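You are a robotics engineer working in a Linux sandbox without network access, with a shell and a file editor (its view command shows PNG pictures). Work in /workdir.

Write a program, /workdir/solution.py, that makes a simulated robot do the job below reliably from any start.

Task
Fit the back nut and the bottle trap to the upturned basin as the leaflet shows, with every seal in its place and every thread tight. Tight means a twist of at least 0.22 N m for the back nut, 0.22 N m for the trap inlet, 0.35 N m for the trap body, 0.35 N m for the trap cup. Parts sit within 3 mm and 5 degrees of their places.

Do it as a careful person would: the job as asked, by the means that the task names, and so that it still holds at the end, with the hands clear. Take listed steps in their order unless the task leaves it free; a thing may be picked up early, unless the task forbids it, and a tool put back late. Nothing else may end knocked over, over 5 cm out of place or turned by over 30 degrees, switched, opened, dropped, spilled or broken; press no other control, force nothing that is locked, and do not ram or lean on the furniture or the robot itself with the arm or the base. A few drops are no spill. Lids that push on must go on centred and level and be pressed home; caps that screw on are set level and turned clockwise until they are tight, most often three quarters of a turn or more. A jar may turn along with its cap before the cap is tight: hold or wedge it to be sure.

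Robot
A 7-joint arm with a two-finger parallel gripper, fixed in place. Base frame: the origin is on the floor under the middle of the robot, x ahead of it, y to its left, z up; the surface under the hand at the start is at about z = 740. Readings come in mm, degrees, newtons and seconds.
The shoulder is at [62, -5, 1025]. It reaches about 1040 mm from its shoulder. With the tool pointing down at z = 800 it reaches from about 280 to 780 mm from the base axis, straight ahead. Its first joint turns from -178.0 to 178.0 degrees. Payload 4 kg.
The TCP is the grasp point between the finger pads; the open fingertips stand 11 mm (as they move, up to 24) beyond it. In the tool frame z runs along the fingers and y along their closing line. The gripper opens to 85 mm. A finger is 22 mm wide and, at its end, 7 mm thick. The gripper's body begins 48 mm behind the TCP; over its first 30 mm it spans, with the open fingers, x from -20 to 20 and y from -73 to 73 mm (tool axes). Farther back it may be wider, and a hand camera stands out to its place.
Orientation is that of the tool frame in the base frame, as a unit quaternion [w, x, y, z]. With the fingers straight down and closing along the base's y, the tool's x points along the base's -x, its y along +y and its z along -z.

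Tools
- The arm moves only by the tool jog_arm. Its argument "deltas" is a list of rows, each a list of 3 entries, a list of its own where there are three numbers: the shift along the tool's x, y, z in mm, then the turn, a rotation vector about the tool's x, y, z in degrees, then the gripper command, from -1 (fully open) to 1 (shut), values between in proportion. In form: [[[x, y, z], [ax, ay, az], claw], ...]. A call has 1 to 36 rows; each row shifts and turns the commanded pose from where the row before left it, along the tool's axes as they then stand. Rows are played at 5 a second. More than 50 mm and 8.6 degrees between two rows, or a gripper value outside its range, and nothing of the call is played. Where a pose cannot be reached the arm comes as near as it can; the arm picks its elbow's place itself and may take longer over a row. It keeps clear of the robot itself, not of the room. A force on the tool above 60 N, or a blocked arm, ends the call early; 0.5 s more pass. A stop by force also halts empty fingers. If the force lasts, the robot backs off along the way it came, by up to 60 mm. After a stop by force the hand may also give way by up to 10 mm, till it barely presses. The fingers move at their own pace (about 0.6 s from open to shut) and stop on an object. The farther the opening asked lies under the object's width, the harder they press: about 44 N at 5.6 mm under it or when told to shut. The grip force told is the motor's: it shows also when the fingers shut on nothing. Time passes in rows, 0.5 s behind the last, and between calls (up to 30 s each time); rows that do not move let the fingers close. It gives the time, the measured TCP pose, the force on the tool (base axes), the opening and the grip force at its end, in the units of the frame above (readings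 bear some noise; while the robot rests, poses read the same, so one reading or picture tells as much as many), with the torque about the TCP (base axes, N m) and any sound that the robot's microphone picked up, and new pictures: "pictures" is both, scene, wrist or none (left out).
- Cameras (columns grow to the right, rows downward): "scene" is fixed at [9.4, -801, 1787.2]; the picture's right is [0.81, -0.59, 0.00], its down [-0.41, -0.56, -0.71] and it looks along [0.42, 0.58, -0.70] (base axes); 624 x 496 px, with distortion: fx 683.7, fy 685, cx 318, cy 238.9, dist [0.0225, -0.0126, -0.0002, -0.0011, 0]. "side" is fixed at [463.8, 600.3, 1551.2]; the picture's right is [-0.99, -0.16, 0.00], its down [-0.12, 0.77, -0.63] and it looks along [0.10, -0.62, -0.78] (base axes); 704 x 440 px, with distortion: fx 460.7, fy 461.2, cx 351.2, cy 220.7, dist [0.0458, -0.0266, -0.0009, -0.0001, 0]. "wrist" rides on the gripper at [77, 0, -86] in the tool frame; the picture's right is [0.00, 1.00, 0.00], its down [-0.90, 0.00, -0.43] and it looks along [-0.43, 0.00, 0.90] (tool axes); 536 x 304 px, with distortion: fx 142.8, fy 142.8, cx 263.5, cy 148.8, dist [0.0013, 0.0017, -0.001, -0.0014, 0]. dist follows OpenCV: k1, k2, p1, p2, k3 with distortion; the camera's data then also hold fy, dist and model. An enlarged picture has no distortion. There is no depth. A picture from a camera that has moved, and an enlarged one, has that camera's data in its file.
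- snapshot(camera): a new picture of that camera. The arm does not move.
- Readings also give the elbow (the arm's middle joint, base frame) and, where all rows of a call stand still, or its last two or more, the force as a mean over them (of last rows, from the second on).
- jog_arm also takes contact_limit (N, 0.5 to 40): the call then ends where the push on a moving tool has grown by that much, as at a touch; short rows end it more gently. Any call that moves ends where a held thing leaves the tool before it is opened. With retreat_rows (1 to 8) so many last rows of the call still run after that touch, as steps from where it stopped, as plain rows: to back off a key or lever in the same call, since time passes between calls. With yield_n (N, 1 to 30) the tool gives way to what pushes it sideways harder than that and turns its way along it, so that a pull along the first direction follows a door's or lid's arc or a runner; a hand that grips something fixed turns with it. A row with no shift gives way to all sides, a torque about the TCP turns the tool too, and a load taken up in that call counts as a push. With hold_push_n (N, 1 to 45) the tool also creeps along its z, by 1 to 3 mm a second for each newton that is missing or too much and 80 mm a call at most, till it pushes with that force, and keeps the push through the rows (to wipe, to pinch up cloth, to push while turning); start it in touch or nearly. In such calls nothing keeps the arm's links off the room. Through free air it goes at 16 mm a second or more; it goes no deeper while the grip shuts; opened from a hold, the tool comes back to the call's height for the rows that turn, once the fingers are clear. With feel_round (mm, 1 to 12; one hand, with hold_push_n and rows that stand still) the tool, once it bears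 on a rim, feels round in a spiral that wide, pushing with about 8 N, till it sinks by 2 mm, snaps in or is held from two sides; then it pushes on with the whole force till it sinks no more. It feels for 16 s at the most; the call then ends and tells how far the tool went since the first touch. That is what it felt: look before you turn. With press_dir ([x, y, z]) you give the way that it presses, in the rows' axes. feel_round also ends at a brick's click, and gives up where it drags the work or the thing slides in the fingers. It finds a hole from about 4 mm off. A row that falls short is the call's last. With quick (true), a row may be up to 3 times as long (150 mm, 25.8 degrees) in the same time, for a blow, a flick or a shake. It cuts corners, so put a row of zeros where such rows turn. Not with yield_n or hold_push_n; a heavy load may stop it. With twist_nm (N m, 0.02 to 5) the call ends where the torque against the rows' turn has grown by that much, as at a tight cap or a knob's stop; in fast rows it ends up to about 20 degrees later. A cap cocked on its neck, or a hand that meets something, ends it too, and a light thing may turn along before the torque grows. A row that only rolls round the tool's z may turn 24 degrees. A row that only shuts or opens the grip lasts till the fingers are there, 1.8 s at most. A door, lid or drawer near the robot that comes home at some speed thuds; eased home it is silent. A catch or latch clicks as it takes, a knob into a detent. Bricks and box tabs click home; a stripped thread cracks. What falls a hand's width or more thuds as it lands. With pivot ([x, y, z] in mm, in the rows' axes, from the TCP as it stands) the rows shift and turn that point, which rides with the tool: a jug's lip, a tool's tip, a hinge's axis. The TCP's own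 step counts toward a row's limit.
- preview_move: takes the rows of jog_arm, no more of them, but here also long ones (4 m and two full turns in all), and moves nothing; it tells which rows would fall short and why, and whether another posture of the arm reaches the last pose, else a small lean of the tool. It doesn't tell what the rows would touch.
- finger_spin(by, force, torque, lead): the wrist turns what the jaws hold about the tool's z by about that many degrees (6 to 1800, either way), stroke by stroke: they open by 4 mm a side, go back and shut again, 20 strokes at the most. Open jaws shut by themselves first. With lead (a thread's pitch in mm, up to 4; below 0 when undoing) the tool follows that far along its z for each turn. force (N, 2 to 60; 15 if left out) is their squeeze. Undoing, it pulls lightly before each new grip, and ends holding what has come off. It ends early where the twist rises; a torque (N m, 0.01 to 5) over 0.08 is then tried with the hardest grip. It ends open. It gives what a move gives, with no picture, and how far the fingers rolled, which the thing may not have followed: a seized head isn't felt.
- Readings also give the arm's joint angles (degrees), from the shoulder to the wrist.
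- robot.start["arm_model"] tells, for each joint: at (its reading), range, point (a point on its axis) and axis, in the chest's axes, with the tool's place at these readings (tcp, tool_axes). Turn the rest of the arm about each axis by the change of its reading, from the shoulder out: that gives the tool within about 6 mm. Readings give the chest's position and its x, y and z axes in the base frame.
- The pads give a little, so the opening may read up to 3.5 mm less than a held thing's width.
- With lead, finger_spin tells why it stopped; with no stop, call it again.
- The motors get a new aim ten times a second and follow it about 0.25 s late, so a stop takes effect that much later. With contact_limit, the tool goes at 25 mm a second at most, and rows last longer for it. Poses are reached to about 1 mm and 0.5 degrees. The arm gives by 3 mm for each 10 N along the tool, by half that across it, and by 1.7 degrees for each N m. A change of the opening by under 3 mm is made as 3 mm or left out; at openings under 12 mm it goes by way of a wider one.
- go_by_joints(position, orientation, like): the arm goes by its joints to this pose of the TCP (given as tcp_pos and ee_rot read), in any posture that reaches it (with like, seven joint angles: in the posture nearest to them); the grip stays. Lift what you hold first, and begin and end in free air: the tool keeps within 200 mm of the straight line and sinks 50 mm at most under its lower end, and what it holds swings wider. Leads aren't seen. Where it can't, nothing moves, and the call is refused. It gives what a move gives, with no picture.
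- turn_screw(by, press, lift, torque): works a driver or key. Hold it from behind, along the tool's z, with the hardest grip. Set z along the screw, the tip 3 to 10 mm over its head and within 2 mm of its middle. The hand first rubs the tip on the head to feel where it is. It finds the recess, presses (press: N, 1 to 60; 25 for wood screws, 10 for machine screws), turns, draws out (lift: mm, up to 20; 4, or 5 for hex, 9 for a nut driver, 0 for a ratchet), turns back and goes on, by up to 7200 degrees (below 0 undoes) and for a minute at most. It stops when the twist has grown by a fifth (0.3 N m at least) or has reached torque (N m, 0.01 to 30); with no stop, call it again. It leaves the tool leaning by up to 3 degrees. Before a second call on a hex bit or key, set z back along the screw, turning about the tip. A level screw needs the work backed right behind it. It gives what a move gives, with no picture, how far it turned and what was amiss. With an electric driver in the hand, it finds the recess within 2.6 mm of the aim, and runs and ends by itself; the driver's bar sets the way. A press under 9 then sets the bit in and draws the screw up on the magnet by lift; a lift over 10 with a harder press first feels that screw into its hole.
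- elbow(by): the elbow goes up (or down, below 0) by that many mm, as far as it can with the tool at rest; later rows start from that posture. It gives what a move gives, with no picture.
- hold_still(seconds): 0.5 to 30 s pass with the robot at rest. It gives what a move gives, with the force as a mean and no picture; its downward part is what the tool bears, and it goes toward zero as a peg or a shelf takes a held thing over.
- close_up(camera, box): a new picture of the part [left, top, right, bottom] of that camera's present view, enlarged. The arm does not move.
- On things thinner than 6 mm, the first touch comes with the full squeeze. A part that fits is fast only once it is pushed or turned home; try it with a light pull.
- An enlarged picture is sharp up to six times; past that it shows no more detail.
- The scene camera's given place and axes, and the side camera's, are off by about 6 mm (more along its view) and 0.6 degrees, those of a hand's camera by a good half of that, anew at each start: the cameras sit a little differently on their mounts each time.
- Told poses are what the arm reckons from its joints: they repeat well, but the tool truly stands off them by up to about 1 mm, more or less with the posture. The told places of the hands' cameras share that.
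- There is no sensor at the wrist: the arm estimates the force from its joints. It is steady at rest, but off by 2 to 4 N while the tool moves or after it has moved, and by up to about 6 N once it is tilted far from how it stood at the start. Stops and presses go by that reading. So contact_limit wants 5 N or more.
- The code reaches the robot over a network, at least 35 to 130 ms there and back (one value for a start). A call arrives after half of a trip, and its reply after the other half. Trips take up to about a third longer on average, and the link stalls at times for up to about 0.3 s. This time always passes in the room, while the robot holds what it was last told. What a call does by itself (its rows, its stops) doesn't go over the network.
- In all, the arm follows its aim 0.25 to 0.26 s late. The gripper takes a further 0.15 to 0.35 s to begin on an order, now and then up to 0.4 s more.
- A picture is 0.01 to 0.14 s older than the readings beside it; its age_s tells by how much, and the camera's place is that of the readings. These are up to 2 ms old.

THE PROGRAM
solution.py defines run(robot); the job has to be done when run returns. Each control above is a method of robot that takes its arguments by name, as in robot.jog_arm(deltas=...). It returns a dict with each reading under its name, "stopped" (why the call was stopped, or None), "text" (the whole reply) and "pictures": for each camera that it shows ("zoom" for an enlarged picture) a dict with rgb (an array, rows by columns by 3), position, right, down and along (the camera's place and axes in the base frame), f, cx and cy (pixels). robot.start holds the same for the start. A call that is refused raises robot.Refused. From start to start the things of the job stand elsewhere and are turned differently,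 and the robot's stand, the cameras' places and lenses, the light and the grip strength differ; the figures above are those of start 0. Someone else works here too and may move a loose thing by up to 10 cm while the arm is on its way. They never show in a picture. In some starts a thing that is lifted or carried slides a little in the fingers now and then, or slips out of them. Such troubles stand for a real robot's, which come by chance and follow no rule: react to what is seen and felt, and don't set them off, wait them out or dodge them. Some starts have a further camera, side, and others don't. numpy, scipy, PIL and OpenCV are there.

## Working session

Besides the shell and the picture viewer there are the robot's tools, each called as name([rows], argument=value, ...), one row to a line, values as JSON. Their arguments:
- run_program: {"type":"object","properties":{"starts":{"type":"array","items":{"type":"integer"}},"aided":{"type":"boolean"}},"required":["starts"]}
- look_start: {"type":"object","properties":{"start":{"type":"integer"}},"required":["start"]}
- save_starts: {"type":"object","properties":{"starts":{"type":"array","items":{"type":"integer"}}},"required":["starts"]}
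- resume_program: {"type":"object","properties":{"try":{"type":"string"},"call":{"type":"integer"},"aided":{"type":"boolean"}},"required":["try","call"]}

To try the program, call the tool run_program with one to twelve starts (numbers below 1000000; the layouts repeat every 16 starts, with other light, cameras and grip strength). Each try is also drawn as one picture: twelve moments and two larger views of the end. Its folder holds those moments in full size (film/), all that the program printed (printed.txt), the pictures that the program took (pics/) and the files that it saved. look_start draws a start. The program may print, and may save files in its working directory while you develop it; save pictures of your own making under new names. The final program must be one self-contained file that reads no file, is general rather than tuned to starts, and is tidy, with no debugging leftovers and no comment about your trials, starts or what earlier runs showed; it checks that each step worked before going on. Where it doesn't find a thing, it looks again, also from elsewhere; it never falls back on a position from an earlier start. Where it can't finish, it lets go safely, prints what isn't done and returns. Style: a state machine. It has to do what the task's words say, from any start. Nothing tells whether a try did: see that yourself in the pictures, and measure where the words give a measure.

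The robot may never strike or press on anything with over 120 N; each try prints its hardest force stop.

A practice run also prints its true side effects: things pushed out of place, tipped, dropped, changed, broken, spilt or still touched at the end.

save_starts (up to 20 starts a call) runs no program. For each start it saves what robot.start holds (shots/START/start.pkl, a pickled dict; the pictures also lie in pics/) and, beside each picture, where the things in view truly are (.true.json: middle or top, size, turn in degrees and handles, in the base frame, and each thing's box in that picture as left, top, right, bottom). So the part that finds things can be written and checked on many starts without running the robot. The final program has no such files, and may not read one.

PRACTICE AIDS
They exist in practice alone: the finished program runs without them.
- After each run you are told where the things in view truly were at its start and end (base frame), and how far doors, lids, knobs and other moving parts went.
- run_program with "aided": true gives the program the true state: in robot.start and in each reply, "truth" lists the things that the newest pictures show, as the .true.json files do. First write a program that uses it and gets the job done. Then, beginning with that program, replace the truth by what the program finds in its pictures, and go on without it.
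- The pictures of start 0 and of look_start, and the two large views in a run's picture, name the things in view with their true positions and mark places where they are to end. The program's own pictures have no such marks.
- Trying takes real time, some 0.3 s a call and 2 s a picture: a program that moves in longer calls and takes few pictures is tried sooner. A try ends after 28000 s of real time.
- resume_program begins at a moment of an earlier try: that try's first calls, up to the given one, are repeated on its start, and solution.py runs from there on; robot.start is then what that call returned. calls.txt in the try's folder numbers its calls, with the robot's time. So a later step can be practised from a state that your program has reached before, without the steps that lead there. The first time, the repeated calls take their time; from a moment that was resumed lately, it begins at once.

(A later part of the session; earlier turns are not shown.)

```bash
cd /workdir && cat src/c_*.py src/d_*.py
```

```text
# ---------------------------------------------------------------- vision

PLANAR = (1, 1, 0, 0, 0, 1)
UPRIGHT = (1, 1, 1, 0, 0, 1)
FREE = (1, 1, 1, 1, 1, 1)


class Picture:
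    """An undistorted picture with its camera's pose."""

    def __init__(self, shot, correction=Pose()):
        self.shot, self.correction, self.rgb = shot, correction, shot['rgb']
        self.pose = Pose(shot['position'], np.c_[shot['right'], shot['down'], shot['along']]) @ correction
        self.f, self.centre = shot['f'], np.array([shot['cx'], shot['cy']])

    def widened(self, factor):
        """The picture stretched sideways, so that a ring that is squashed between the fingers looks round."""
        rgb = cv2.resize(self.rgb, None, fx=factor, fy=1)
        return Picture({**self.shot, 'rgb': rgb, 'cx': (self.centre[0] + 0.5) * factor - 0.5}, self.correction)

    def project(self, points):
        q = self.pose.inv @ points
        return (self.f * q[..., :2] / np.maximum(q[..., 2:], 1) + self.centre).astype(np.float32)

    def shows(self, points):
        uv = self.project(points)
        return ((uv > 2) & (uv < np.subtract(self.rgb.shape[1::-1], 3))).all(-1)

    def pixel_size(self, point):
        return (self.pose.inv @ point)[2] / self.f

    def sample(self, image, points):
        """Values of an image of this picture's size at a two-dimensional array of points."""
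        return cv2.remap(image, self.project(points), None, cv2.INTER_LINEAR)

    @cached_property
    def edge_field(self):
        """Edge strength from 0 to 1 times the doubled normal direction; soft shadows are left out."""
        image = cv2.GaussianBlur(np.sqrt(self.rgb.astype(np.float32) + 10), (0, 0), 1.1)
        image = image @ np.float32([[0.33, 0.5, 0], [0.34, -0.5, 0.4], [0.33, 0, -0.4]])
        slopes = [cv2.Sobel(image, -1, *order) * 50 + 128 for order in ((1, 0), (0, 1))]
        gx, gy = [s - cv2.medianBlur(np.clip(s + 0.5, 0, 255).astype(np.uint8), 13) for s in slopes]
        doubled = cv2.GaussianBlur(np.dstack([(gx ** 2 - gy ** 2).sum(2), (2 * gx * gy).sum(2)]), (0, 0), 0.6)
        strength = np.sqrt(np.linalg.norm(doubled, axis=2)) + 1e-3
        scale = cv2.dilate(strength, np.ones((7, 7))) + 3.5 * max(np.percentile(strength, 30), 2)
        return doubled / (strength * scale)[..., None]

    @cached_property
    def busy(self):
        """From 0 where the picture is plain to 1 at clear edges."""
        return cv2.dilate(np.clip(np.linalg.norm(self.edge_field, axis=2) * 4 - 1.8, 0, 1), np.ones((3, 3)))

    def doubled_normals(self, points, tangents):
        tx, ty = unit(self.project(points + tangents) - self.project(points)).T
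        return np.c_[ty ** 2 - tx ** 2, -2 * tx * ty]

    def match(self, points, tangents, reach):
        """For each outline point: the direction across the edge, the offset of the best edge, its strength."""
        across = unit(np.cross(tangents, points - self.pose.p))
        offsets = np.linspace(-1, 1, 25) * max(reach, self.pixel_size(points.mean(0)))
        field = self.sample(self.edge_field, points[:, None] + across[:, None] * offsets[:, None])
        response = np.einsum('nkc,nc->nk', field, self.doubled_normals(points, tangents))
        response = np.maximum(cv2.blur(response, (1, 5)), 0)
        best = (response * (1 - 0.3 * np.abs(offsets) / offsets[-1])).argmax(1)
        return across, offsets[best], response[np.arange(len(best)), best]

    def scan(self, points, tangents, shifts, spread):
        """Summed edge support of an outline for each of many shifts, and how many of its points are in view."""
        key = 'spread%d' % spread
        if key not in self.__dict__:
            angles = np.arange(12) * np.pi / 6
            maps = np.maximum(self.edge_field @ np.float32([np.cos(angles), np.sin(angles)]), 0) ** 2
            maps = np.dstack([cv2.dilate(m, np.ones((2 * spread + 1,) * 2)) for m in np.moveaxis(maps, 2, 0)])
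            self.__dict__[key] = np.pad(maps, ((1, 1), (1, 1), (0, 0)), constant_values=np.nan)
        maps = self.__dict__[key]
        normals = self.doubled_normals(points, tangents)
        bins = np.rint(np.arctan2(normals[:, 1], normals[:, 0]) * 6 / np.pi).astype(int) % 12
        q = np.float32(self.pose.inv @ points) + np.float32(shifts @ self.pose.R)[:, None]
        u, v = [np.clip(self.f * q[..., k] / np.maximum(q[..., 2], 1) + self.centre[k] + 1.5, 0, maps.shape[1 - k] - 1).astype(int)
                for k in (0, 1)]
        values = maps[v, u, bins]
        return np.nansum(values, 1), np.isfinite(values).sum(1)


def visible_edges(solids, pose, picture, step, screens):
    points, tangents = outline(solids, pose, picture.pose.p, step, screens)
    seen = picture.shows(points)
    return points[seen], tangents[seen]


def robust_solve(rows, offsets, weights, stiffness, scale):
    """Least squares that plays down the offsets that do not agree with the rest."""
    step = np.zeros(rows.shape[1])
    for attempt in range(4):
        w = weights / (1 + ((offsets - rows @ step) / (scale * (1 if attempt else 3))) ** 2)
        step = np.linalg.solve(rows.T * w @ rows + np.diag(stiffness), rows.T * w @ offsets)
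    return step


def support(solids, pose, pictures, step=2.0, screens=()):
    """The share of the outline that lies on edges."""
    strengths = [np.zeros(1)]
    for picture in pictures:
        points, tangents = visible_edges(solids, pose, picture, step, screens)
        if len(points):
            strengths.append(picture.match(points, tangents, 0.45)[2])
    return np.mean(np.concatenate(strengths) ** 2)


def even_support(solids, pose, pictures, screens):
    """Like support, but low unless edges show in every picture and direction; also the outline's length."""
    shares, length = [], 0
    for picture in pictures:
        points, tangents = visible_edges(solids, pose, picture, 2, screens)
        if len(points) < 5:
            shares += [0] * 4
            continue
        strengths, normals = picture.match(points, tangents, 0.45)[2], picture.doubled_normals(points, tangents)
        bins = np.rint(np.arctan2(normals[:, 1], normals[:, 0]) * 2 / np.pi) % 4
        shares += [np.mean(strengths[bins == k] ** 2) for k in range(4) if np.sum(bins == k) > 3]
        length += 2 * len(points) / len(pictures)
    return np.exp(np.mean(np.log(np.add(shares or 0, 0.02)))) - 0.02, length


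def refine(solids, pose, pictures, freedom, reaches=(3, 2, 1.2, 0.8), step=2.0, screens=(), frame=np.eye(3)):
    """Draws the outline onto the edges; freedom names the shifts and turns allowed, in the axes of frame."""
    stiffness = np.where(freedom, [0.1, 0.1, 0.1, 0.01, 0.01, 0.01], 1e9)
    for reach in reaches:
        views = [(picture, *visible_edges(solids, pose, picture, step, screens)) for picture in pictures]
        views = [(points, *picture.match(points, tangents, reach)) for picture, points, tangents in views if len(points)]
        if not views:
            break
        points, across, offsets, strengths = map(np.concatenate, zip(*views))
        pivot = points.mean(0)
        rows = np.c_[across @ frame, np.radians(np.cross(points - pivot, across)) @ frame]
        change = robust_solve(rows, offsets, strengths ** 2, stiffness, reach / 3)
        pose = pose.turned(frame @ change[3:], pivot).moved(frame @ change[:3])
    return pose


def search(solids, poses, pictures, shifts, pitch, step=4.0, screens=(), keep=3):
    """The best few of the given poses, each moved by the one of the shifts at which it finds most edges."""
    shifts = np.reshape(shifts, (-1, 3))
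    found = []
    for pose in poses:
        total, count, expected = np.zeros(len(shifts)), np.zeros(len(shifts)), 1
        for picture in pictures:
            points, tangents = outline(solids, pose, picture.pose.p, step, screens)
            if len(points):
                spread = round(0.55 * pitch * picture.f / np.linalg.norm(points.mean(0) - picture.pose.p))
                summed, seen = picture.scan(points, tangents, shifts, int(np.clip(spread, 1, 6)))
                total, count, expected = total + summed, count + seen, max(expected, len(points))
        scores = total / np.maximum(count, 0.8 * expected)
        found.append((scores.max(), pose.moved(shifts[scores.argmax()])))
    return [pose for _, pose in sorted(found, key=lambda item: -item[0])[:keep]]


def best_fit(solids, poses, pictures, freedom, reaches, step):
    """Refines each pose and returns the best with its support."""
    fits = [refine(solids, pose, pictures, freedom, reaches, step) for pose in poses]
    return max(((pose, support(solids, pose, pictures, step)) for pose in fits), key=lambda fit: fit[1])


def calibrate(pictures, sightings, height):
    """From sightings of one point of known height: its place and the error of the camera's mount."""
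    def misfit(x):
        place, correction = np.r_[x[:2], height], Pose(x[2:5], turn(x[5:]))
        errors = []
        for picture, sighting in zip(pictures, sightings):
            local = picture.pose.inv @ sighting
            error = correction @ local - picture.pose.inv @ place
            errors.append(error - 0.7 * (error @ unit(local)) * unit(local))
        return np.concatenate([*errors, 0.04 * x[2:5], 0.3 * x[5:]])

    x = least_squares(misfit, np.r_[np.mean(sightings, axis=0)[:2], np.zeros(6)], loss='soft_l1', f_scale=0.4).x
    return np.r_[x[:2], height], Pose(x[2:5], turn(x[5:])), np.sqrt(np.mean(misfit(x) ** 2))


# ---------------------------------------------------------------- what is known of the room

def disc(radius, hole=-1):
    """An averaging kernel in the form of a disc or a ring; sizes in cells."""
    distance = np.linalg.norm(grid(np.zeros(3), np.ceil(radius), 1), axis=-1)
    kernel = np.float32((distance <= radius) & (distance > hole))
    return kernel / kernel.sum()


def attitudes(part, thorough):
    """The ways a part may be turned: how it rests on a flat top or, if thorough, how it may lean on something."""
    if part is BODY:
        rolls = range(0, 360, 30) if thorough else (90, 270)
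        upright = [turn(yaw * Z) @ turn(tilt * X) for tilt in (0, 180) for yaw in range(0, 360, 20)]
        return upright + [turn(yaw * Z) @ turn(90 * Y) @ turn(roll * Z) for yaw in range(0, 360, 10) for roll in rolls]
    tilts = range(12, 180, 12) if thorough else (0, 180) if part.flat else (0, 90, 180)
    return [turn(yaw * Z) @ turn(tilt * Y) for tilt in tilts if tilt <= 96 or not part.two_way
            for yaw in np.linspace(0, 360, 1 + int(31 * np.sin(np.radians(tilt))), endpoint=False)]


@dataclass
class Fit:
    """A part's model laid over pictures: the share of its outline that lies on edges, and the outline's length."""
    part: Part
    pose: Pose
    share: float
    length: float
    colour: float

    @property
    def weight(self):
        """The evidence for the fit; less for an upturned cup, whose mouth looks much like its bright closed end."""
        return (self.share - 0.05) * self.length * (0.75 if self.part is CUP and self.pose.tilt > 135 else 1)


class Room:
    """Where the fixed things and the parts were last seen."""
    CELL = 4

    def __init__(self):
        self.table = 740.0
        self.basin = self.leaflet = self.board = None
        self.white = np.full(3, 175.0)
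        self.loose = {}
        self.fitted = {}

    def bodies(self, without=()):
        """Everything known, as pairs of solids and pose."""
        fixed = [(BASIN, self.basin), (LEAFLET, self.leaflet), (BOARD, self.board)]
        parts = [(part.solids, pose) for part, pose in {**self.loose, **self.fitted}.items() if part not in without]
        return [(solids, pose) for solids, pose in fixed + parts if pose is not None]

    def stack(self, without=()):
        return [(BASIN[:2], self.basin)] + [(p.solids, pose) for p, pose in self.fitted.items() if p not in without]

    def gaps(self, balls, without=()):
        """Distances from balls (x, y, z, radius) to the table and then to each solid near them."""
        points, radii = balls[:, :3], balls[:, 3]
        gaps = [(points[:, 2] - radii).min() - self.table]
        for solids, pose in self.bodies(without):
            for solid in solids:
                centre, radius = solid.ball
                near = np.linalg.norm(points - pose @ centre, axis=1) < radius + radii + 25
                if near.any():
                    gaps.append((solid.gap(pose.inv @ points[near]) - radii[near]).min())
        return np.array(gaps)

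    def stack_top(self):
        return self.table + max([STUB_TOP] + [part.seat + part.height for part in self.fitted])

    def ground(self, points):
        """The height of the table or of the basin's dome under points."""
        dome = BASIN[0].corners[:1:-1]
        radius = np.linalg.norm(level(points - self.basin.p), axis=-1)
        return self.table + np.interp(radius, dome.real, dome.imag, right=0)

    def goal(self, part):
        """Where a part belongs; the body's outlet points to the right, midway between two clamps."""
        return self.basin @ Pose(part.seat * Z, turn(-90 * Z))

    def cells(self, height):
        cells = grid((650, 0, height), 760, self.CELL)
        return cells + self.ground(cells)[..., None] * Z

    def likeness(self, paint, picture):
        return np.float32(paint.likeness(picture.rgb / self.white))

    def top_view(self, paint, pictures, height):
        return np.max([picture.sample(self.likeness(paint, picture), self.cells(height)) for picture in pictures], axis=0)

    def colour_at(self, pictures, points):
        return np.median(np.vstack([p.sample(p.rgb, points[None])[0][p.shows(points)] for p in pictures]), axis=0)

    def find_basin(self, pictures):
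        start = Pose((650, 0, self.table))
        poses = search(BASIN_MARKS, [start], pictures, grid(np.zeros(3), 400, 4), 4, 6)
        pose, share = best_fit(BASIN_MARKS, poses, pictures, PLANAR, (6, 4, 3), 3)
        if share < 0.2:
            return
        turned = [pose.turned(angle * Z, pose.p) for angle in range(-44, 45, 2)]
        pose = max(turned, key=lambda candidate: support(CLAMPS, candidate, pictures, 4))
        self.basin = refine((*CLAMPS, STUB), pose, pictures, PLANAR, (4, 3, 2))
        self.white = self.colour_at(pictures, self.basin @ (70 * spokes(70, 5) + 65 * Z))

    def find_leaflet(self, pictures):
        behind = self.basin.p + 290 * X
        poses = [Pose(behind, turn(angle * Z)) for angle in np.arange(-24, 25, 1.5)]
        poses = search((SHEET,), poses, pictures, grid(np.zeros(3), 200, 5), 5, 14, keep=6)
        pose, share = best_fit((SHEET,), poses, pictures, PLANAR, (8, 5, 3), 6)
        if share > 0.3:
            self.leaflet = pose

    def find_board(self, pictures):
        wood = cv2.morphologyEx(np.uint8(self.top_view(WOOD, pictures, 12) > 0.5), cv2.MORPH_CLOSE, np.ones((5, 5)))
        wood = cv2.filter2D(np.float32(wood), -1, disc(80 / self.CELL))
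        wood *= np.linalg.norm(self.cells(0) - self.basin.p, axis=-1) < 700
        if wood.max() < 0.4:
            return
        centre = self.cells(0)[np.unravel_index(wood.argmax(), wood.shape)]
        poses = [Pose(centre, turn(angle * Z)) for angle in range(0, 180, 3)]
        poses = search(BOARD[:1], poses, pictures, grid(np.zeros(3), 80, 5), 5, 14)
        poses += [pose.turned(180 * Z, pose.p) for pose in poses]
        pose, share = best_fit(BOARD, poses, pictures, PLANAR, (6, 4, 3), 4)
        if share > 0.22:
            self.board = pose

    def unexplained(self, picture, part):
        """Which pixels do not belong to another known thing; what the part may lie on is left in."""
        mask = np.ones(picture.rgb.shape[:2], np.float32)
        beds = (*BOARD, BASIN[0]) if part.flat and part is not WHITE else BOARD
        for solids, pose in self.bodies([part]):
            for solid in (solid for solid in solids if not any(solid is bed for bed in beds)):
                points = pose @ solid.skin(25)
                uv = picture.project(points[(picture.pose.inv @ points)[:, 2] > 40])
                if len(uv) > 2:
                    cv2.fillConvexPoly(mask, cv2.convexHull(np.int32(uv)), 0)
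        return cv2.erode(mask, np.ones((7, 7)))

    def likely_places(self, part, pictures):
        """Places, best first, where something of the part's colour and size stands alone and unaccounted for."""
        cells = self.cells(15 if part.flat else 28)
        cue = np.zeros(cells.shape[:2], np.float32)
        if part.flat:
            kernel = disc(part.radius / self.CELL + 0.5, part.bore / self.CELL - 0.5)
            around = disc(part.bore / self.CELL - 1)
        else:
            kernel, around = disc(28 / self.CELL), disc(80 / self.CELL, 55 / self.CELL)
        for picture in pictures:
            image = self.likeness(part.paint if part.flat else CHROME, picture) * picture.busy * self.unexplained(picture, part)
            view = picture.sample(cv2.blur(image, (2, 2)), cells)
            cue = np.maximum(cue, cv2.filter2D(view, -1, kernel) - 0.8 * cv2.filter2D(view, -1, around))
        reach = np.linalg.norm(level(cells), axis=-1)
        cue *= (reach > 280) & (reach < 1050) & (cells[..., 0] > 170)
        peaks = np.argwhere((cue == cv2.dilate(cue, np.ones((19, 19)))) & (cue > 0.06))
        places = [cells[peak] for peak in sorted(map(tuple, peaks), key=lambda peak: -cue[peak])]
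        if self.board and part in PEDESTALS:
            peg = self.board @ PEDESTALS[part] + PEDESTAL_TOP * Z
            places.sort(key=lambda place: np.linalg.norm(level(place - peg)) > 25)
        return places

    def resting(self, part, R, place):
        """The pose of a part turned by R with its middle over a place and its lowest point on the ground."""
        pose = Pose(-R @ part.middle, R)
        return pose.moved(level(place) + (self.ground(place) - (pose @ part.skin)[:, 2].min()) * Z)

    def fit(self, part, poses, pictures, shifts):
        """The best fit of a part near any of the poses."""
        screens = self.stack([part])
        poses = search(part.solids, poses, pictures, shifts, 2.4, screens=screens, keep=4)
        poses = [refine(part.solids, pose, pictures, FREE, (2.5, 1.5, 1), 3, screens) for pose in poses]
        fits = [self.judge(part, pose, pictures) for pose in poses]
        return max(fits, key=lambda fit: fit.weight)

    def judge(self, part, pose, pictures):
        share, length = even_support(part.solids, pose, pictures, self.stack([part]))
        shaded = replace(part.paint, darkest=0.6 * part.paint.darkest)
        colour = np.mean([picture.sample(self.likeness(shaded, picture), pose @ part.wall[None]) for picture in pictures])
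        clash = min(gap(solids, place, pose @ part.skin).min() for solids, place in self.stack([part]))
        sunk = self.table - (pose @ part.skin)[:, 2].min()
        return Fit(part, pose, share if colour > 0.25 and clash > -4 and sunk < 4 else 0, length, colour)

    def come_to_rest(self, fit, pictures):
        """Takes the errors in height and tilt out of a fit that is close to a way in which the part can rest."""
        part, pose = fit.part, fit.pose
        middle = pose @ part.middle
        if part.two_way and pose.tilt > 90:
            pose = pose.turned(180 * pose.R[:, 0], middle)
        axis = min([Z, -Z] + ([] if part.flat else [unit(level(pose.axis))]), key=lambda v: angle_between(v, pose.axis))
        rest = pose.turned(swing(pose.axis, axis), middle)
        heights = self.table + np.array([0, BOARD_TOP, PEDESTAL_TOP] if part.flat else [0]) - (rest @ part.skin)[:, 2].min()
        rest = rest.moved(min(heights, key=abs) * Z)
        if angle_between(axis, pose.axis) < 8 and min(np.abs(heights)) < 3.5:
            lying = abs(axis[2]) < 0.5
            freedom, frame = ((1, 1, 0, 1, 0, 1), turn(heading(axis) * Z)) if lying else (PLANAR, np.eye(3))
            starts = [rest.turned(yaw * Z, middle) for yaw in (range(-18, 19, 3) if part is BODY and not lying else (0,))]
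            rests = [refine(part.solids, start, pictures, freedom, (2, 1.2, 0.8), 2, self.stack([part]), frame) for start in starts]
            rest = max(rests, key=lambda pose: support(part.solids, pose, pictures))
            if self.judge(part, rest, pictures).share > 0.8 * fit.share:
                return rest
        return refine(part.solids, pose, pictures, FREE, (1, 0.8), 2, self.stack([part]))

    def recognise(self, parts, pictures, place):
        """Finds out which of the parts lies at a place and how, and notes it. Returns that part or None."""
        uneven = self.gaps(np.array([[*place, 0]]), LEAFLET_ORDER)[1:].min(initial=99) < 35
        shifts = grid(np.zeros(3), 29, 2.4) + np.arange(0, 25 if uneven else 1, 4)[:, None, None, None] * Z
        fits = []
        for thorough in (False, True):
            for part in parts:
                poses = [self.resting(part, R, place) for R in attitudes(part, thorough)]
                fits.append(self.fit(part, poses, pictures, shifts))
            best = max(fits, key=lambda fit: fit.weight)
            if best.share > max(best.part.clarity * (0.4 if thorough else 0.8), 0.12):
                self.loose[best.part] = self.come_to_rest(best, pictures)
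                return best.part
        return None

    def on_peg(self, part):
        pose = self.loose[part]
        return pose.tilt < 4 and abs(pose.p[2] - self.table - PEDESTAL_TOP) < 1.8 and self.ground(pose.p) == self.table

    def threaded(self, part):
        """Whether a loose part sits round a peg of the board or on the stack."""
        pegs = [self.basin.p] + ([self.board @ place for place in PEDESTALS.values()] if self.board else [])
        return np.linalg.norm(level(pegs - self.loose[part] @ part.middle), axis=1).min() < part.radius

    def confirm(self, part, picture, tool, width):
        """Whether a last picture from close by shows the part where it was seen; corrects its place a little."""
        screens, before = [(finger_blocks(width), tool), *self.stack()], self.loose[part]
        pose = search(part.solids, [before], [picture], grid(np.zeros(3), 9, 1.5), 1.5, 3, screens)[0]
        pose = refine(part.solids, pose, [picture], (1, 1, 0, 0, 0, 0), (1.5, 1, 0.8), 2, screens)
        if support(part.solids, pose, [picture], 2, screens) < 0.5 * part.clarity or np.linalg.norm(pose.p - before.p) > 4:
            return False
        self.loose[part] = pose if part.flat else before.moved((pose.p - before.p) / 2)
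        return True

    def in_hand(self, part, expected, picture, tool, width):
        """The pose of a held part, which may have slid or pivoted between the pads; None if it is not seen."""
        if part.soft:
            picture, width = picture.widened(2 * part.radius / width), 2 * part.radius
        screens = [(finger_blocks(width), tool)]
        shifts = grid(np.zeros(3), 12, 1.5)[..., (0, 2, 1)] @ tool.R.T
        pivoted = [expected.turned(angle * tool.R[:, 1], tool @ (12 * Z)) for angle in range(-30, 31, 5)]
        slid = search(part.solids, [expected], [picture], shifts, 1.5, 3, screens)[0]
        guesses = [(expected, (1, 1, 0, 0, 0, 0)), (slid, (1, 1, 1, 0, 0, 0))]
        guesses += [(pose, (1, 1, 1, 0, 1, 0)) for pose in search(part.solids, pivoted, [picture], shifts, 1.5, 3, screens)]
        poses = [refine(part.solids, pose, [picture], FREE if width < part.radius else freedom, (2, 1.2, 0.8), 2, screens, tool.R)
                 for pose, freedom in guesses]
        shares = np.array([support(part.solids, pose, [picture], 2, screens) for pose in poses])
        if shares.max() < 0.35 * part.clarity:
            return None
        pose = poses[np.argmax(shares * (1.45, 1.25, 1, 1, 1))]
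        return pose.moved((expected.p - pose.p) @ tool.R[:, 1] * tool.R[:, 1]) if part.soft else pose

    def on_stack(self, part, pictures):
        """The pose of a part that is in its place or hangs on the stack over it; None if it is not there."""
        goal = self.goal(part)
        middle = goal @ part.middle
        upright = [goal.turned(yaw * Z, middle) for yaw in (range(0, 360, 5) if part is BODY else (0,))]
        seated = self.fit(part, upright, pictures, np.arange(0, part.run_in + 2, 1.5)[:, None] * Z)
        tilts = range(10, 180, 12) if part is BLUE else (10, 20, 30, 42)
        askew = [goal.turned(tilt * towards(yaw), middle) for tilt in tilts for yaw in range(0, 360, 20)]
        askew += upright[::3] + ([] if part.two_way else [goal.turned(180 * X, middle)])
        lifts = np.arange(0, self.stack_top() + 14 - goal.p[2], 2.4)
        hung = self.fit(part, askew, pictures, grid(np.zeros(3), 17, 2.4) + lifts[:, None, None, None] * Z)
        best = hung if hung.weight > 1.1 * seated.weight else seated
        return best.pose if best.share > 0.6 * part.clarity else None
```

```bash
cd /workdir && cat src/e_*.py src/f_*.py
```

```text
# ---------------------------------------------------------------- the arm

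SHOULDER = np.array([60.0, 0.0, 1025.0])
UPPER_ARM, FOREARM, HAND = 420.8, 314.4, 309.5
JOINT_LIMITS = np.array([175, 126, 175, 145, 175, 117, 175])
STRETCH = 727.0
OPEN = 85.0


class Trouble(Exception):
    """A step did not go as it was meant to."""


def tip(width):
    """How far the fingertips stand beyond the TCP at an opening."""
    return 11 + 57.15 * (np.sqrt(1 - ((width / 2 - 5.4) / 57.15) ** 2) - 0.76)


def hand_balls(width):
    """The hand at an opening as balls (x, y, z, radius) in the tool frame, all but the fingers with a margin."""
    finger = [(x, 3.5, 0, 0) for x in (-11, 0, 11)]
    finger += [(x, 3.5, -z, 3.5) for x in (-7.5, 0, 7.5) for z in np.arange(3.5, 39, 7)]
    finger += [(x, y, z, radius) for side, y, z, radius in ((6, 8, -42, 10), (9, 20, -54, 14)) for x in (-side, side)]
    fingers = [np.multiply(np.add(finger, (0, width / 2, tip(width), 0)), (1, side, 1, 1)) for side in (-1, 1)]
    body = [(0, y, -70, 26) for y in range(-54, 55, 18)] + [(0, 0, -z, 53) for z in range(115, 330, 30)]
    housings = [(-42, 0, -95, 31), (50, 0, -95, 35), (76, 0, -95, 35)] + [(54, y, -146, 36) for y in (-26, 0, 26)]
    return np.vstack([*fingers, body, housings])


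def finger_blocks(width):
    return tuple(Block((-11, y, tip(width) - 45), (11, y + 7, tip(width))) for y in (width / 2, -width / 2 - 7))


def hand(yaw, lean=(0, 0, 0)):
    """The tool pointing down with its camera towards yaw, then leant by a level rotation vector."""
    return turn(lean) @ turn(yaw * Z) @ np.diag([1, -1, -1])


def yaw_and_lean(R):
    lean = swing(-Z, R[:, 2])
    return heading(turn(-lean) @ R[:, 0]), lean


def posture(pose):
    """Joint angles with the elbow up, and the places of the elbow and the wrist."""
    def about(a, b, axis):
        return np.degrees(np.arctan2(np.linalg.det([a, b, axis]), a @ b))

    wrist = pose.p - HAND * pose.axis
    span = min(np.linalg.norm(wrist - SHOULDER), UPPER_ARM + FOREARM - 0.1)
    bearing = heading(wrist - SHOULDER)
    pitch = angle_between(Z, wrist - SHOULDER) - np.degrees(
        np.arccos(np.clip((UPPER_ARM ** 2 + span ** 2 - FOREARM ** 2) / (2 * UPPER_ARM * span), -1, 1)))
    elbow = SHOULDER + UPPER_ARM * (np.cos(np.radians(pitch)) * Z + np.sin(np.radians(pitch)) * towards(bearing))
    forearm = unit(wrist - elbow)
    hinge = unit(np.cross(forearm, pose.axis))
    return np.array([bearing, pitch, 0, angle_between(elbow - SHOULDER, forearm), about(towards(bearing + 90), hinge, -forearm),
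                     angle_between(forearm, pose.axis), about(-hinge, pose.R[:, 1], -pose.axis)]), elbow, wrist


def stretch(pose):
    return np.linalg.norm(pose.p - HAND * pose.axis - SHOULDER)


def strain(pose, margin=12):
    """How awkward a pose is for the arm; infinite within margin degrees of a joint's end or of a straight wrist."""
    if stretch(pose) > STRETCH + (6 if margin < 6 else 0):
        return np.inf
    joints = posture(pose)[0]
    if (np.abs(joints) > JOINT_LIMITS - margin).any() or joints[5] < 10 + margin or abs(joints[4]) > 125 - margin:
        return np.inf
    return (((180 - pose.tilt) / 35) ** 2 + (joints[4] / 90) ** 4 + (joints[6] / 130) ** 4
            + (max(stretch(pose) - 690, 0) / 50) ** 2)


def within_reach(pose):
    """The pose, drawn level towards the shoulder if it is too far out."""
    offset = pose.p - HAND * pose.axis - SHOULDER
    excess = np.linalg.norm(level(offset)) - np.sqrt((STRETCH - 2) ** 2 - offset[2] ** 2)
    return pose.moved(-max(excess, 0) * unit(level(offset)))


def between(start, end, step=40.0):
    """Poses on the way from start to end; the wrist rolls the way round that its joint allows."""
    (yaw, lean), (last_yaw, last_lean) = yaw_and_lean(start.R), yaw_and_lean(end.R)
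    roll = wrap(last_yaw - yaw)
    if abs(roll) > 8:
        roll += 360 * round((posture(end)[0][6] - posture(start)[0][6] - roll) / 360)
    count = 1 + int(max(np.linalg.norm(end.p - start.p) / step, np.hypot(roll, np.linalg.norm(last_lean - lean)) / 7.5))
    return [Pose(start.p + share * (end.p - start.p), hand(yaw + share * roll, lean + share * (last_lean - lean)))
            for share in np.arange(1, count + 1) / count]


class Arm:
    """Moves the tool, works the gripper and takes pictures with the hand camera."""

    def __init__(self, robot):
        self.robot = robot
        self.opening = OPEN
        self.correction = Pose()
        self.lost = False
        self.read(robot.start)
        self.lens = Picture(robot.start['pictures']['wrist'])
        self.mount = self.pose.inv @ self.lens.pose

    def read(self, reply):
        self.pose = Pose(reply['tcp_pos'], Rotation.from_quat(np.roll(reply['ee_rot'], -1)).as_matrix())
        self.width, self.joints, self.elbow = reply['grip_width'], np.array(reply['joint angles']), reply['elbow']
        self.lost = self.lost or 'left the tool' in (reply['stopped'] or '')
        return reply

    def holding(self, width):
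        return not self.lost and abs(self.width - width) < 4.5

    def row(self, step):
        return [step.p.tolist(), Rotation.from_matrix(step.R).as_rotvec(degrees=True).tolist(), float(1 - 2 * self.opening / OPEN)]

    def play(self, poses, **options):
        """Goes through closely spaced poses. Returns False if a touch ended the move early."""
        rows = [self.row(a.inv @ b) for a, b in zip([self.pose, *poses], poses)]
        for first in range(0, len(rows), 36):
            stopped = self.read(self.robot.jog_arm(deltas=rows[first:first + 36], **options))['stopped']
            if stopped and 'as much as was asked' in stopped:
                return False
            if stopped:
                raise Trouble(stopped)
        return True

    def move(self, *poses, step=40.0, **options):
        legs = zip([self.pose, *poses], poses)
        return self.play([pose for start, end in legs for pose in between(start, end, step)], **options)

    def settle(self, pose):
        """Takes out what is left of the way to a pose that the tool is close to."""
        for _ in range(3):
            if np.linalg.norm(pose.p - self.pose.p) < 0.45 and Rotation.from_matrix(pose.R @ self.pose.R.T).magnitude() < 0.005:
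                break
            self.move(pose)

    def feel(self, pose, force=7):
        """Goes slowly towards a pose until it touches. Returns how far it fell short."""
        self.move(pose, step=3, contact_limit=force)
        return np.linalg.norm(pose.p - self.pose.p)

    def grip(self, opening):
        if min(opening, OPEN) != self.opening:
            self.opening, self.lost = min(opening, OPEN), False
            self.read(self.robot.jog_arm(deltas=[self.row(Pose())]))

    def feel_round(self):
        """Presses down lightly and feels in a spiral for the hole."""
        down = (-self.pose.R[2]).tolist()
        self.read(self.robot.jog_arm(deltas=[self.row(Pose())] * 5, hold_push_n=8, feel_round=5, press_dir=down))

    def raise_elbow(self):
        """The elbow drifts sideways in long moves; this brings it back up, where the planning takes it to be."""
        if np.linalg.norm(self.elbow - posture(self.pose)[1]) > 120:
            self.read(self.robot.elbow(by=250))

    def contorted(self):
        return np.abs(self.joints - posture(self.pose)[0]).max() > 70

    def unwind(self, pose):
        """Goes by the joints to a pose in free air, with the elbow up."""
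        self.read(self.robot.go_by_joints(position=pose.p.tolist(), like=posture(pose)[0].tolist(),
                                          orientation=np.roll(Rotation.from_matrix(pose.R).as_quat(), 1).tolist()))

    def spin(self, torque):
        """Screws on what is between the jaws. Returns the degrees turned and whether the torque was reached."""
        reply = self.read(self.robot.finger_spin(by=1440, force=20, torque=torque, lead=2.3))
        self.opening = min(self.width, OPEN)
        return abs(reply.get('fingers rolled', 0)), 'rose to the torque' in reply['text']

    def picture(self, point, radius):
        """An enlarged picture of a ball."""
        balls = (self.pose @ self.mount).inv @ point + radius * np.vstack([np.eye(3), -np.eye(3)])
        uv = self.lens.project(self.lens.pose @ balls)
        size = np.array(self.lens.rgb.shape[1::-1])
        low, high = np.clip(uv.min(0), 0, size - 20), np.clip(uv.max(0), 20, size)
        return self.close_up([*low, *high])

    def wide_picture(self):
        """The middle of the half of the view in which the fingers do not show."""
        height, width = self.lens.rgb.shape[:2]
        return self.close_up([width / 4, 0, 3 * width / 4, height / 2 + 1])

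    def close_up(self, box):
        shot = self.robot.close_up(camera='wrist', box=[int(edge) for edge in box])['pictures']['zoom']
        return Picture(shot, self.correction)


# ---------------------------------------------------------------- planning

CRUISE = 85.0
BEARINGS = range(0, 360, 15)


@dataclass(frozen=True)
class Grasp:
    """The tool's pose in a part's frame, and the openings with the part between the fingers and let go."""
    tool: Pose
    width: float
    opening: float
    cost: float = 0
    pinch: bool = False


def tool_at(anchor, closing, approach, width, depth=0.0, offset=0.0):
    """The tool with anchor midway between its pads, depth behind the fingertips and offset along its x."""
    R = np.c_[np.cross(closing, approach), closing, approach]
    return Pose(anchor - R @ (offset, 0, tip(width) - depth), R)


def end_grasps(part, pitches, upturned=False):
    """Grasps over the top of a part, or over its foot, with the pads' lower corner at the grip level."""
    width = 23 if part.soft else part.grip_width
    over = Pose(part.height * Z, turn(180 * X)) if upturned else Pose()
    for bearing, pitch, room in itertools.product(BEARINGS, pitches, (16, 8)):
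        offset = np.clip(-0.6 * pitch, -6, 6)
        anchor = ((0 if upturned else part.grip_level) + (11 - abs(offset)) * np.sin(np.radians(abs(pitch)))) * Z
        tool = tool_at(anchor, towards(bearing), turn(pitch * towards(bearing)) @ -Z, width, offset=offset)
        yield Grasp(over @ tool, width, part.grip_width + room, (pitch / 40) ** 2 + 0.4 * (room < 16))


def side_grasps(part):
    """Grasps of a tall part from any side, round its middle or by its ends; the body is best held across its outlet."""
    if part is BODY:
        middle, span = OUTLET_LEVEL * Z, OUTLET_REACH + part.radius
        holds = [(bearing, middle + (OUTLET_REACH - span / 2) * X, span, 0) for bearing in (0, 180)]
        holds += [(bearing, middle, 2 * part.radius, 1) for bearing in (90, 270)]
    else:
        holds = [(bearing, (12 * Z if part is INLET else part.middle), part.grip_width, 0) for bearing in BEARINGS]
    depths = {BODY: (16, 10), CUP: (16,)}.get(part, (9,))
    for (bearing, anchor, width, cost), pitch, depth in itertools.product(holds, range(-175, 180, 10), depths):
        tool = tool_at(anchor, towards(bearing), turn(pitch * towards(bearing)) @ -Z, width, depth)
        yield Grasp(tool, width, min(width + 14, OPEN), cost + (16 - depth) / 6)
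    for bearing, side in itertools.product(BEARINGS, (-1, 1)):
        if part is not BODY or 30 < bearing < 330:
            yield Grasp(tool_at(part.middle, side * Z, -towards(bearing), part.height), part.height, part.height + 14, 2)


def wall_grasps(part, pose):
    """Pinches of a ring's wall, best where it stands highest."""
    inside = np.sqrt(part.bore ** 2 - 11 ** 2)
    radius, width = (part.radius + inside) / 2 - 0.1, part.radius - inside - 0.5
    for bearing, side, roll, pitch in itertools.product(BEARINGS, (-1, 1), range(-24, 25, 8), (-10, 0, 10)):
        outward = towards(bearing)
        anchor = radius * outward + part.pinch_level * Z
        tool = tool_at(anchor, side * outward, -Z, 16).turned(pitch * outward, anchor).turned(roll * np.cross(Z, outward), anchor)
        yield Grasp(tool, width, width + 10, (roll / 30) ** 2 + (pitch / 8) ** 2 - 20 * (pose.R @ outward)[2], pinch=True)


def shifting_grasps(part, pose):
    """All the grasps that may serve to move a part from one place on the table to another."""
    if part.limp:
        return list(wall_grasps(part, pose))
    if part.flat:
        return [grasp for upturned in (False, True) for grasp in end_grasps(part, (-55, -44, -30, -15, 0, 15, 30, 44, 55), upturned)]
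    return list(end_grasps(part, range(-40, 41, 8)) if pose.tilt < 50 else side_grasps(part))


def carried(balls, poses):
    """The balls at each of the poses."""
    return np.vstack([np.c_[pose @ balls[:, :3], balls[:, 3]] for pose in poses])


def lowest(balls, pose):
    return ((pose @ balls[:, :3])[:, 2] - balls[:, 3]).min()


def approach(part, pose, grasp):
    """The tool's poses from which it goes in to take a part, and at which it takes it."""
    tool = pose @ grasp.tool
    top = (grasp.tool.inv @ part.skin)[:, 2].min()
    return tool.moved((top - tip(grasp.opening) - 22) * tool.axis), tool


def laden_balls(part, grasp):
    points = grasp.tool.inv @ skin(part.solids, 9)
    return np.vstack([hand_balls(grasp.width), np.c_[points, np.zeros(len(points))]])


def cheapest(options, extra):
    """Of (cost, choice) pairs, the one whose cost plus extra(choice) is least; the choice is None if all are infinite."""
    least, best = np.inf, None
    for cost, choice in sorted(options, key=lambda option: option[0]):
        if cost >= least:
            break
        total = cost + extra(choice)
        if total < least:
            least, best = total, choice
    return least, best


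class Planner:
    """Chooses poses and ways for the tool that the arm can reach and that keep clear of what is in the room."""

    def __init__(self, room, arm):
        self.room, self.arm = room, arm
        self.failed = []

    def crowding(self, balls, poses, without=()):
        """A cost for nearness to things at any of the poses; infinite where the hand or the forearm would hit one."""
        _, elbow, wrist = posture(poses[0])
        forearm = np.c_[np.linspace(wrist, elbow, 7), np.full(7, 65)]
        gaps = self.room.gaps(np.vstack([carried(balls, poses), forearm]), without)
        return np.inf if gaps.min() < -1.5 else np.sum(np.clip(1 - gaps[1:] / 12, 0, 2) ** 2)

    def effort(self, pose):
        """The strain at a pose plus a little for the way there."""
        roll = wrap(yaw_and_lean(pose.R)[0] - yaw_and_lean(self.arm.pose.R)[0])
        return strain(pose) + abs(roll) / 400 + np.linalg.norm(pose.p - self.arm.pose.p) / 800

    def doubt(self, pose):
        """A cost for each grasp like this one that has not worked."""
        return 2.0 * sum(np.linalg.norm(pose.p - other.p) < 25 and angle_between(pose.axis, other.axis) < 25
                         and abs(pose.R[:, 1] @ other.R[:, 1]) > 0.85 for other in self.failed)

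    def passable(self, start, end, balls, margin):
        poses = between(start, end, 20)
        rolls = [posture(pose)[0][[4, 6]] for pose in [start, *poses]]
        return (all(strain(pose, 2) < np.inf for pose in poses[1::2]) and np.abs(np.diff(rolls, axis=0)).max() < 60
                and self.room.gaps(carried(balls, poses)).min() > margin)

    def route(self, goal, balls):
        """The lowest way to a goal that goes up, across well over the table, and down."""
        ends = []
        for pose in (self.arm.pose, goal):
            margin = min(self.room.gaps(carried(balls, [pose])).min() - 2, 8)
            least = max(self.room.table + CRUISE - lowest(balls, pose), 0)
            raised = [(lift, within_reach(pose.moved((least + lift) * Z))) for lift in (0, 20, 50, 100, 150, 210)]
            ends.append([(lift, top) for lift, top in raised if self.passable(pose, top, balls, margin)])
        ways = [(a + b, [up, down, goal]) for (a, up), (b, down) in itertools.product(*ends)]
        return cheapest(ways, lambda way: 0 if self.passable(way[0], way[1], balls, 10) else np.inf)[1]

    def views(self, point, count, distance=225, slant=30, without=()):
        """Tool poses from which the camera has a free sight of a point, from clearly different sides."""
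        outward = np.cross(unit(level(point)), Z)
        turns = [hand(yaw, lean * outward) for yaw in range(0, 360, 30) for lean in (0, 15, 30)]
        options = []
        for steep, bearing in itertools.product((-15, 0, 10), range(0, 360, 30)):
            back = turn(bearing * Z) @ turn((slant + steep) * Y) @ Z
            rays = (point + 20 * spokes(20, 20))[:, None] + back * np.arange(35, distance, 10.0)[:, None]
            hidden = np.mean(np.any([gap(*body, rays) < 0 for body in self.room.bodies(without)], axis=(0, 2)))
            for R in turns:
                x, y, z = -back @ R
                if -0.38 * z < x < 0.18 * z and abs(y) < 1.1 * z:
                    pose = Pose(point + distance * back - R @ self.arm.mount.p, R)
                    options.append((self.effort(pose) + 6 * hidden + abs(steep) / 15, (pose, back)))
        balls, chosen = hand_balls(OPEN), []

        def extra(option):
            pose, back = option
            gaps = self.room.gaps(carried(balls, [pose]))
            apart = min([angle_between(back, other) for _, other in chosen], default=90)
            return np.inf if gaps[0] < 70 or gaps.min() < 15 or apart < 20 else max(42 - apart, 0) / 8

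        for _ in range(count):
            chosen += filter(None, [cheapest(options, extra)[1]])
        return [pose for pose, _ in chosen]

    def pick_up(self, part, pose, grasps, sequel):
        """The cost of the best of some grasps, and that grasp; sequel(grasp) is the cost of what has to follow."""
        def extra(grasp):
            hover, tool = approach(part, pose, grasp)
            if max(strain(hover), strain(tool.moved(25 * Z))) == np.inf:
                return np.inf
            way = [tool, Pose((tool.p + hover.p) / 2, tool.R), hover]
            cost = self.crowding(hand_balls(grasp.opening), way, [part]) + self.crowding(hand_balls(grasp.width), [tool], [part])
            return cost if cost == np.inf else cost + sequel(grasp)

        tools = [(grasp, pose @ grasp.tool) for grasp in grasps if (pose.R @ grasp.tool.axis)[2] < -0.42]
        return cheapest([(grasp.cost + self.effort(tool) + self.doubt(tool), grasp) for grasp, tool in tools], extra)

    def put_on(self, part, grasp):
        """The tool's poses with a part just over the stack, and with it as far down as it is brought."""
        goal, top = self.room.goal(part), self.room.stack_top()
        end = Pose(level(goal.p) + (top - part.pinch_level if grasp.pinch else goal.p[2] + part.run_in) * Z, goal.R)
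        options = []
        for yaw in (BODY_TURNS,) if part is BODY else BEARINGS:
            tool = end.turned(yaw * Z, end.p) @ grasp.tool
            hover = tool.moved((top + 13 - end.p[2]) * Z)
            options.append((self.effort(tool) + strain(hover), (hover, tool)))
        balls = hand_balls(grasp.opening)
        return cheapest(options, lambda poses: 0 if self.room.gaps(carried(balls, poses[1:])).min() > -6 else np.inf)[1]

    def free_spots(self, part, near):
        """A few places on the table with room round them and well within reach, the nearest first."""
        places = grid(self.room.basin.p, 480, 40).reshape(-1, 3)
        radius = np.linalg.norm(level(places), axis=1)
        places = places[(places[:, 0] > 410) & (radius > 480) & (radius < 690) & (np.abs(places[:, 1]) < 460)]
        spots = []
        for place in sorted(places, key=lambda place: np.linalg.norm(place - near)):
            if (all(np.linalg.norm(place - spot) > 75 for spot in spots)
                    and self.room.gaps(np.array([[*(place + 20 * Z), 60]]), [part])[1:].min(initial=99) > 15):
                spots.append(place)
        return spots[:5]

    def put_down(self, part, grasp, spots, attitudes, sequel=lambda pose: 0):
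        """The cost of setting a part on the table in the best of some attitudes, and its pose when it is let go."""
        balls, options = hand_balls(grasp.opening), []
        for (rank, spot), R in itertools.product(enumerate(spots), attitudes):
            pose = self.room.resting(part, R, spot)
            fall = max(self.room.table - 1 - lowest(balls, pose @ grasp.tool), 0)
            if (pose @ grasp.tool).tilt > 103 and fall < (35 if part.flat else 3):
                for turned in (pose.moved(fall * Z).turned(yaw * Z, spot) for yaw in BEARINGS):
                    options.append((strain(turned @ grasp.tool) + 0.25 * rank + fall / 15 + part.flat * pose.tilt / 30, turned))

        def extra(pose):
            tool = pose @ grasp.tool
            away = tool.moved(-50 * tool.axis)
            cost = self.crowding(balls, [tool, away], [part]) if strain(away) < np.inf else np.inf
            return cost if cost == np.inf else cost + sequel(pose)

        return cheapest(options, extra)

    def grasp_to_fit(self, part):
        """A grasp with which a part can go straight onto the stack, or None."""
        pose = self.room.loose[part]
        if part.limp and not self.room.on_peg(part):
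            grasps = wall_grasps(part, pose)
        else:
            grasps = end_grasps(part, (0,) if part is BODY else range(-24, 25, 8))
        return self.pick_up(part, pose, grasps, lambda grasp: 0 if self.put_on(part, grasp) else np.inf)[1]

    def grasp_to_shift(self, part):
        """A grasp with which a part can be set down upright, or else so that the next grasp can, and where it goes."""
        pose = self.room.loose[part]
        spots = self.free_spots(part, pose.p)
        raisings, onward = {}, {}

        def tipped(grasp, tilts):
            closing = grasp.tool.R[:, 1]
            turns = [turn(tilt * closing) for tilt in tilts if abs(closing[2]) < 0.1]
            return [R for R in turns if part is not BODY or R[2, 0] > -0.4]

        def raising(grasp):
            attitudes = [np.eye(3)] + (tipped(grasp, (-65, -55, -40, 40, 55, 65)) if part.flat else [])
            return self.put_down(part, grasp, spots, attitudes)

        def raising_cost(grasp):
            key = (grasp.opening, *np.round([*grasp.tool.R[2], grasp.tool.p[2]], 2))
            return raisings[key] if key in raisings else raisings.setdefault(key, raising(grasp)[0])

        def onward_cost(place):
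            key = tuple(np.round([*place.p / 100, *place.R.flat], 1))
            if key not in onward:
                onward[key] = self.pick_up(part, place, shifting_grasps(part, place), raising_cost)[0]
            return onward[key]

        def staging(grasp):
            attitudes = [pose.R] if part.flat or pose.tilt < 135 else tipped(grasp, (-90, 90))
            return self.put_down(part, grasp, spots[:3], attitudes, onward_cost)

        for step, cost in ((raising, raising_cost), (staging, lambda grasp: 0 if staging(grasp)[1] else np.inf)):
            best = self.pick_up(part, pose, shifting_grasps(part, pose), cost)[1]
            if best:
                return best, step(best)[1]
        return None, None

    def nudge(self, part):
        """Tool poses that push a part with the shut fingers, from behind or from within, to where it has more room."""
        points = self.room.loose[part] @ part.skin
        middle, heights = level(points.mean(0)), points[:, 2]
        options = []
        for ahead in map(towards, BEARINGS):
            rooms = [self.room.gaps(np.c_[points + push * ahead, 0 * heights], [part])[1:].min(initial=25) for push in (20, 45)]
            cost = (50 - sum(rooms)) / 8 + abs(np.linalg.norm(middle + 45 * ahead) - 580) / 30
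            for height, lean, side in itertools.product(np.arange(heights.min(), heights.max() - 2, 7), (0, 25, 40, 55), (-1, 1)):
                approach = turn(lean * np.cross(unit(middle), Z)) @ -Z
                closing = side * unit(ahead - ahead @ approach * approach)
                behind = ((points[heights > height] - middle) @ ahead).min() - 16
                for start in (behind, 0) if part.flat else (behind,):
                    tool = tool_at(middle + start * ahead + (height + 1 + lean / 12) * Z, closing, approach, 0)
                    poses = [tool.moved((heights.max() + 15 - height) * Z), tool, tool.moved(55 * ahead)]
                    options.append((cost + sum(map(strain, poses)) / 3 + self.doubt(tool) + (height - heights.min()) / 20, poses))
        balls = hand_balls(0)
        return cheapest(options, lambda poses: self.crowding(balls, poses[:2]) + self.crowding(balls, poses[2:], [part]))[1]

    def scoop(self, part):
        """Tool poses that hook a finger under a thin ring's edge and push the ring up onto its peg."""
        centre, rim = self.room.loose[part].p, part.radius - 2.3
        track = ((6, 30), (6, -3.5), (-1, -3.5), (-3.5, 1), (-7, 4.5), (-12, 5), (0, 30))
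        options = []
        for bearing, side, lean in itertools.product(BEARINGS, (-1, 1), (28, 35, 42)):
            outward = towards(bearing)
            approach = turn(lean * np.cross(Z, outward)) @ -Z
            upward = np.cross(np.cross(Z, outward), approach)
            poses = [tool_at(centre + (rim + r) * outward + z * Z + 15 * upward, side * upward, approach, 30) for r, z in track]
            options.append((self.effort(poses[1]) + strain(poses[0]) + strain(poses[-2]) + abs(lean - 35) / 7, poses))
        balls = hand_balls(30)
        return cheapest(options, lambda poses: self.crowding(balls, [poses[1], poses[0], poses[-2]], [part]))[1]
```

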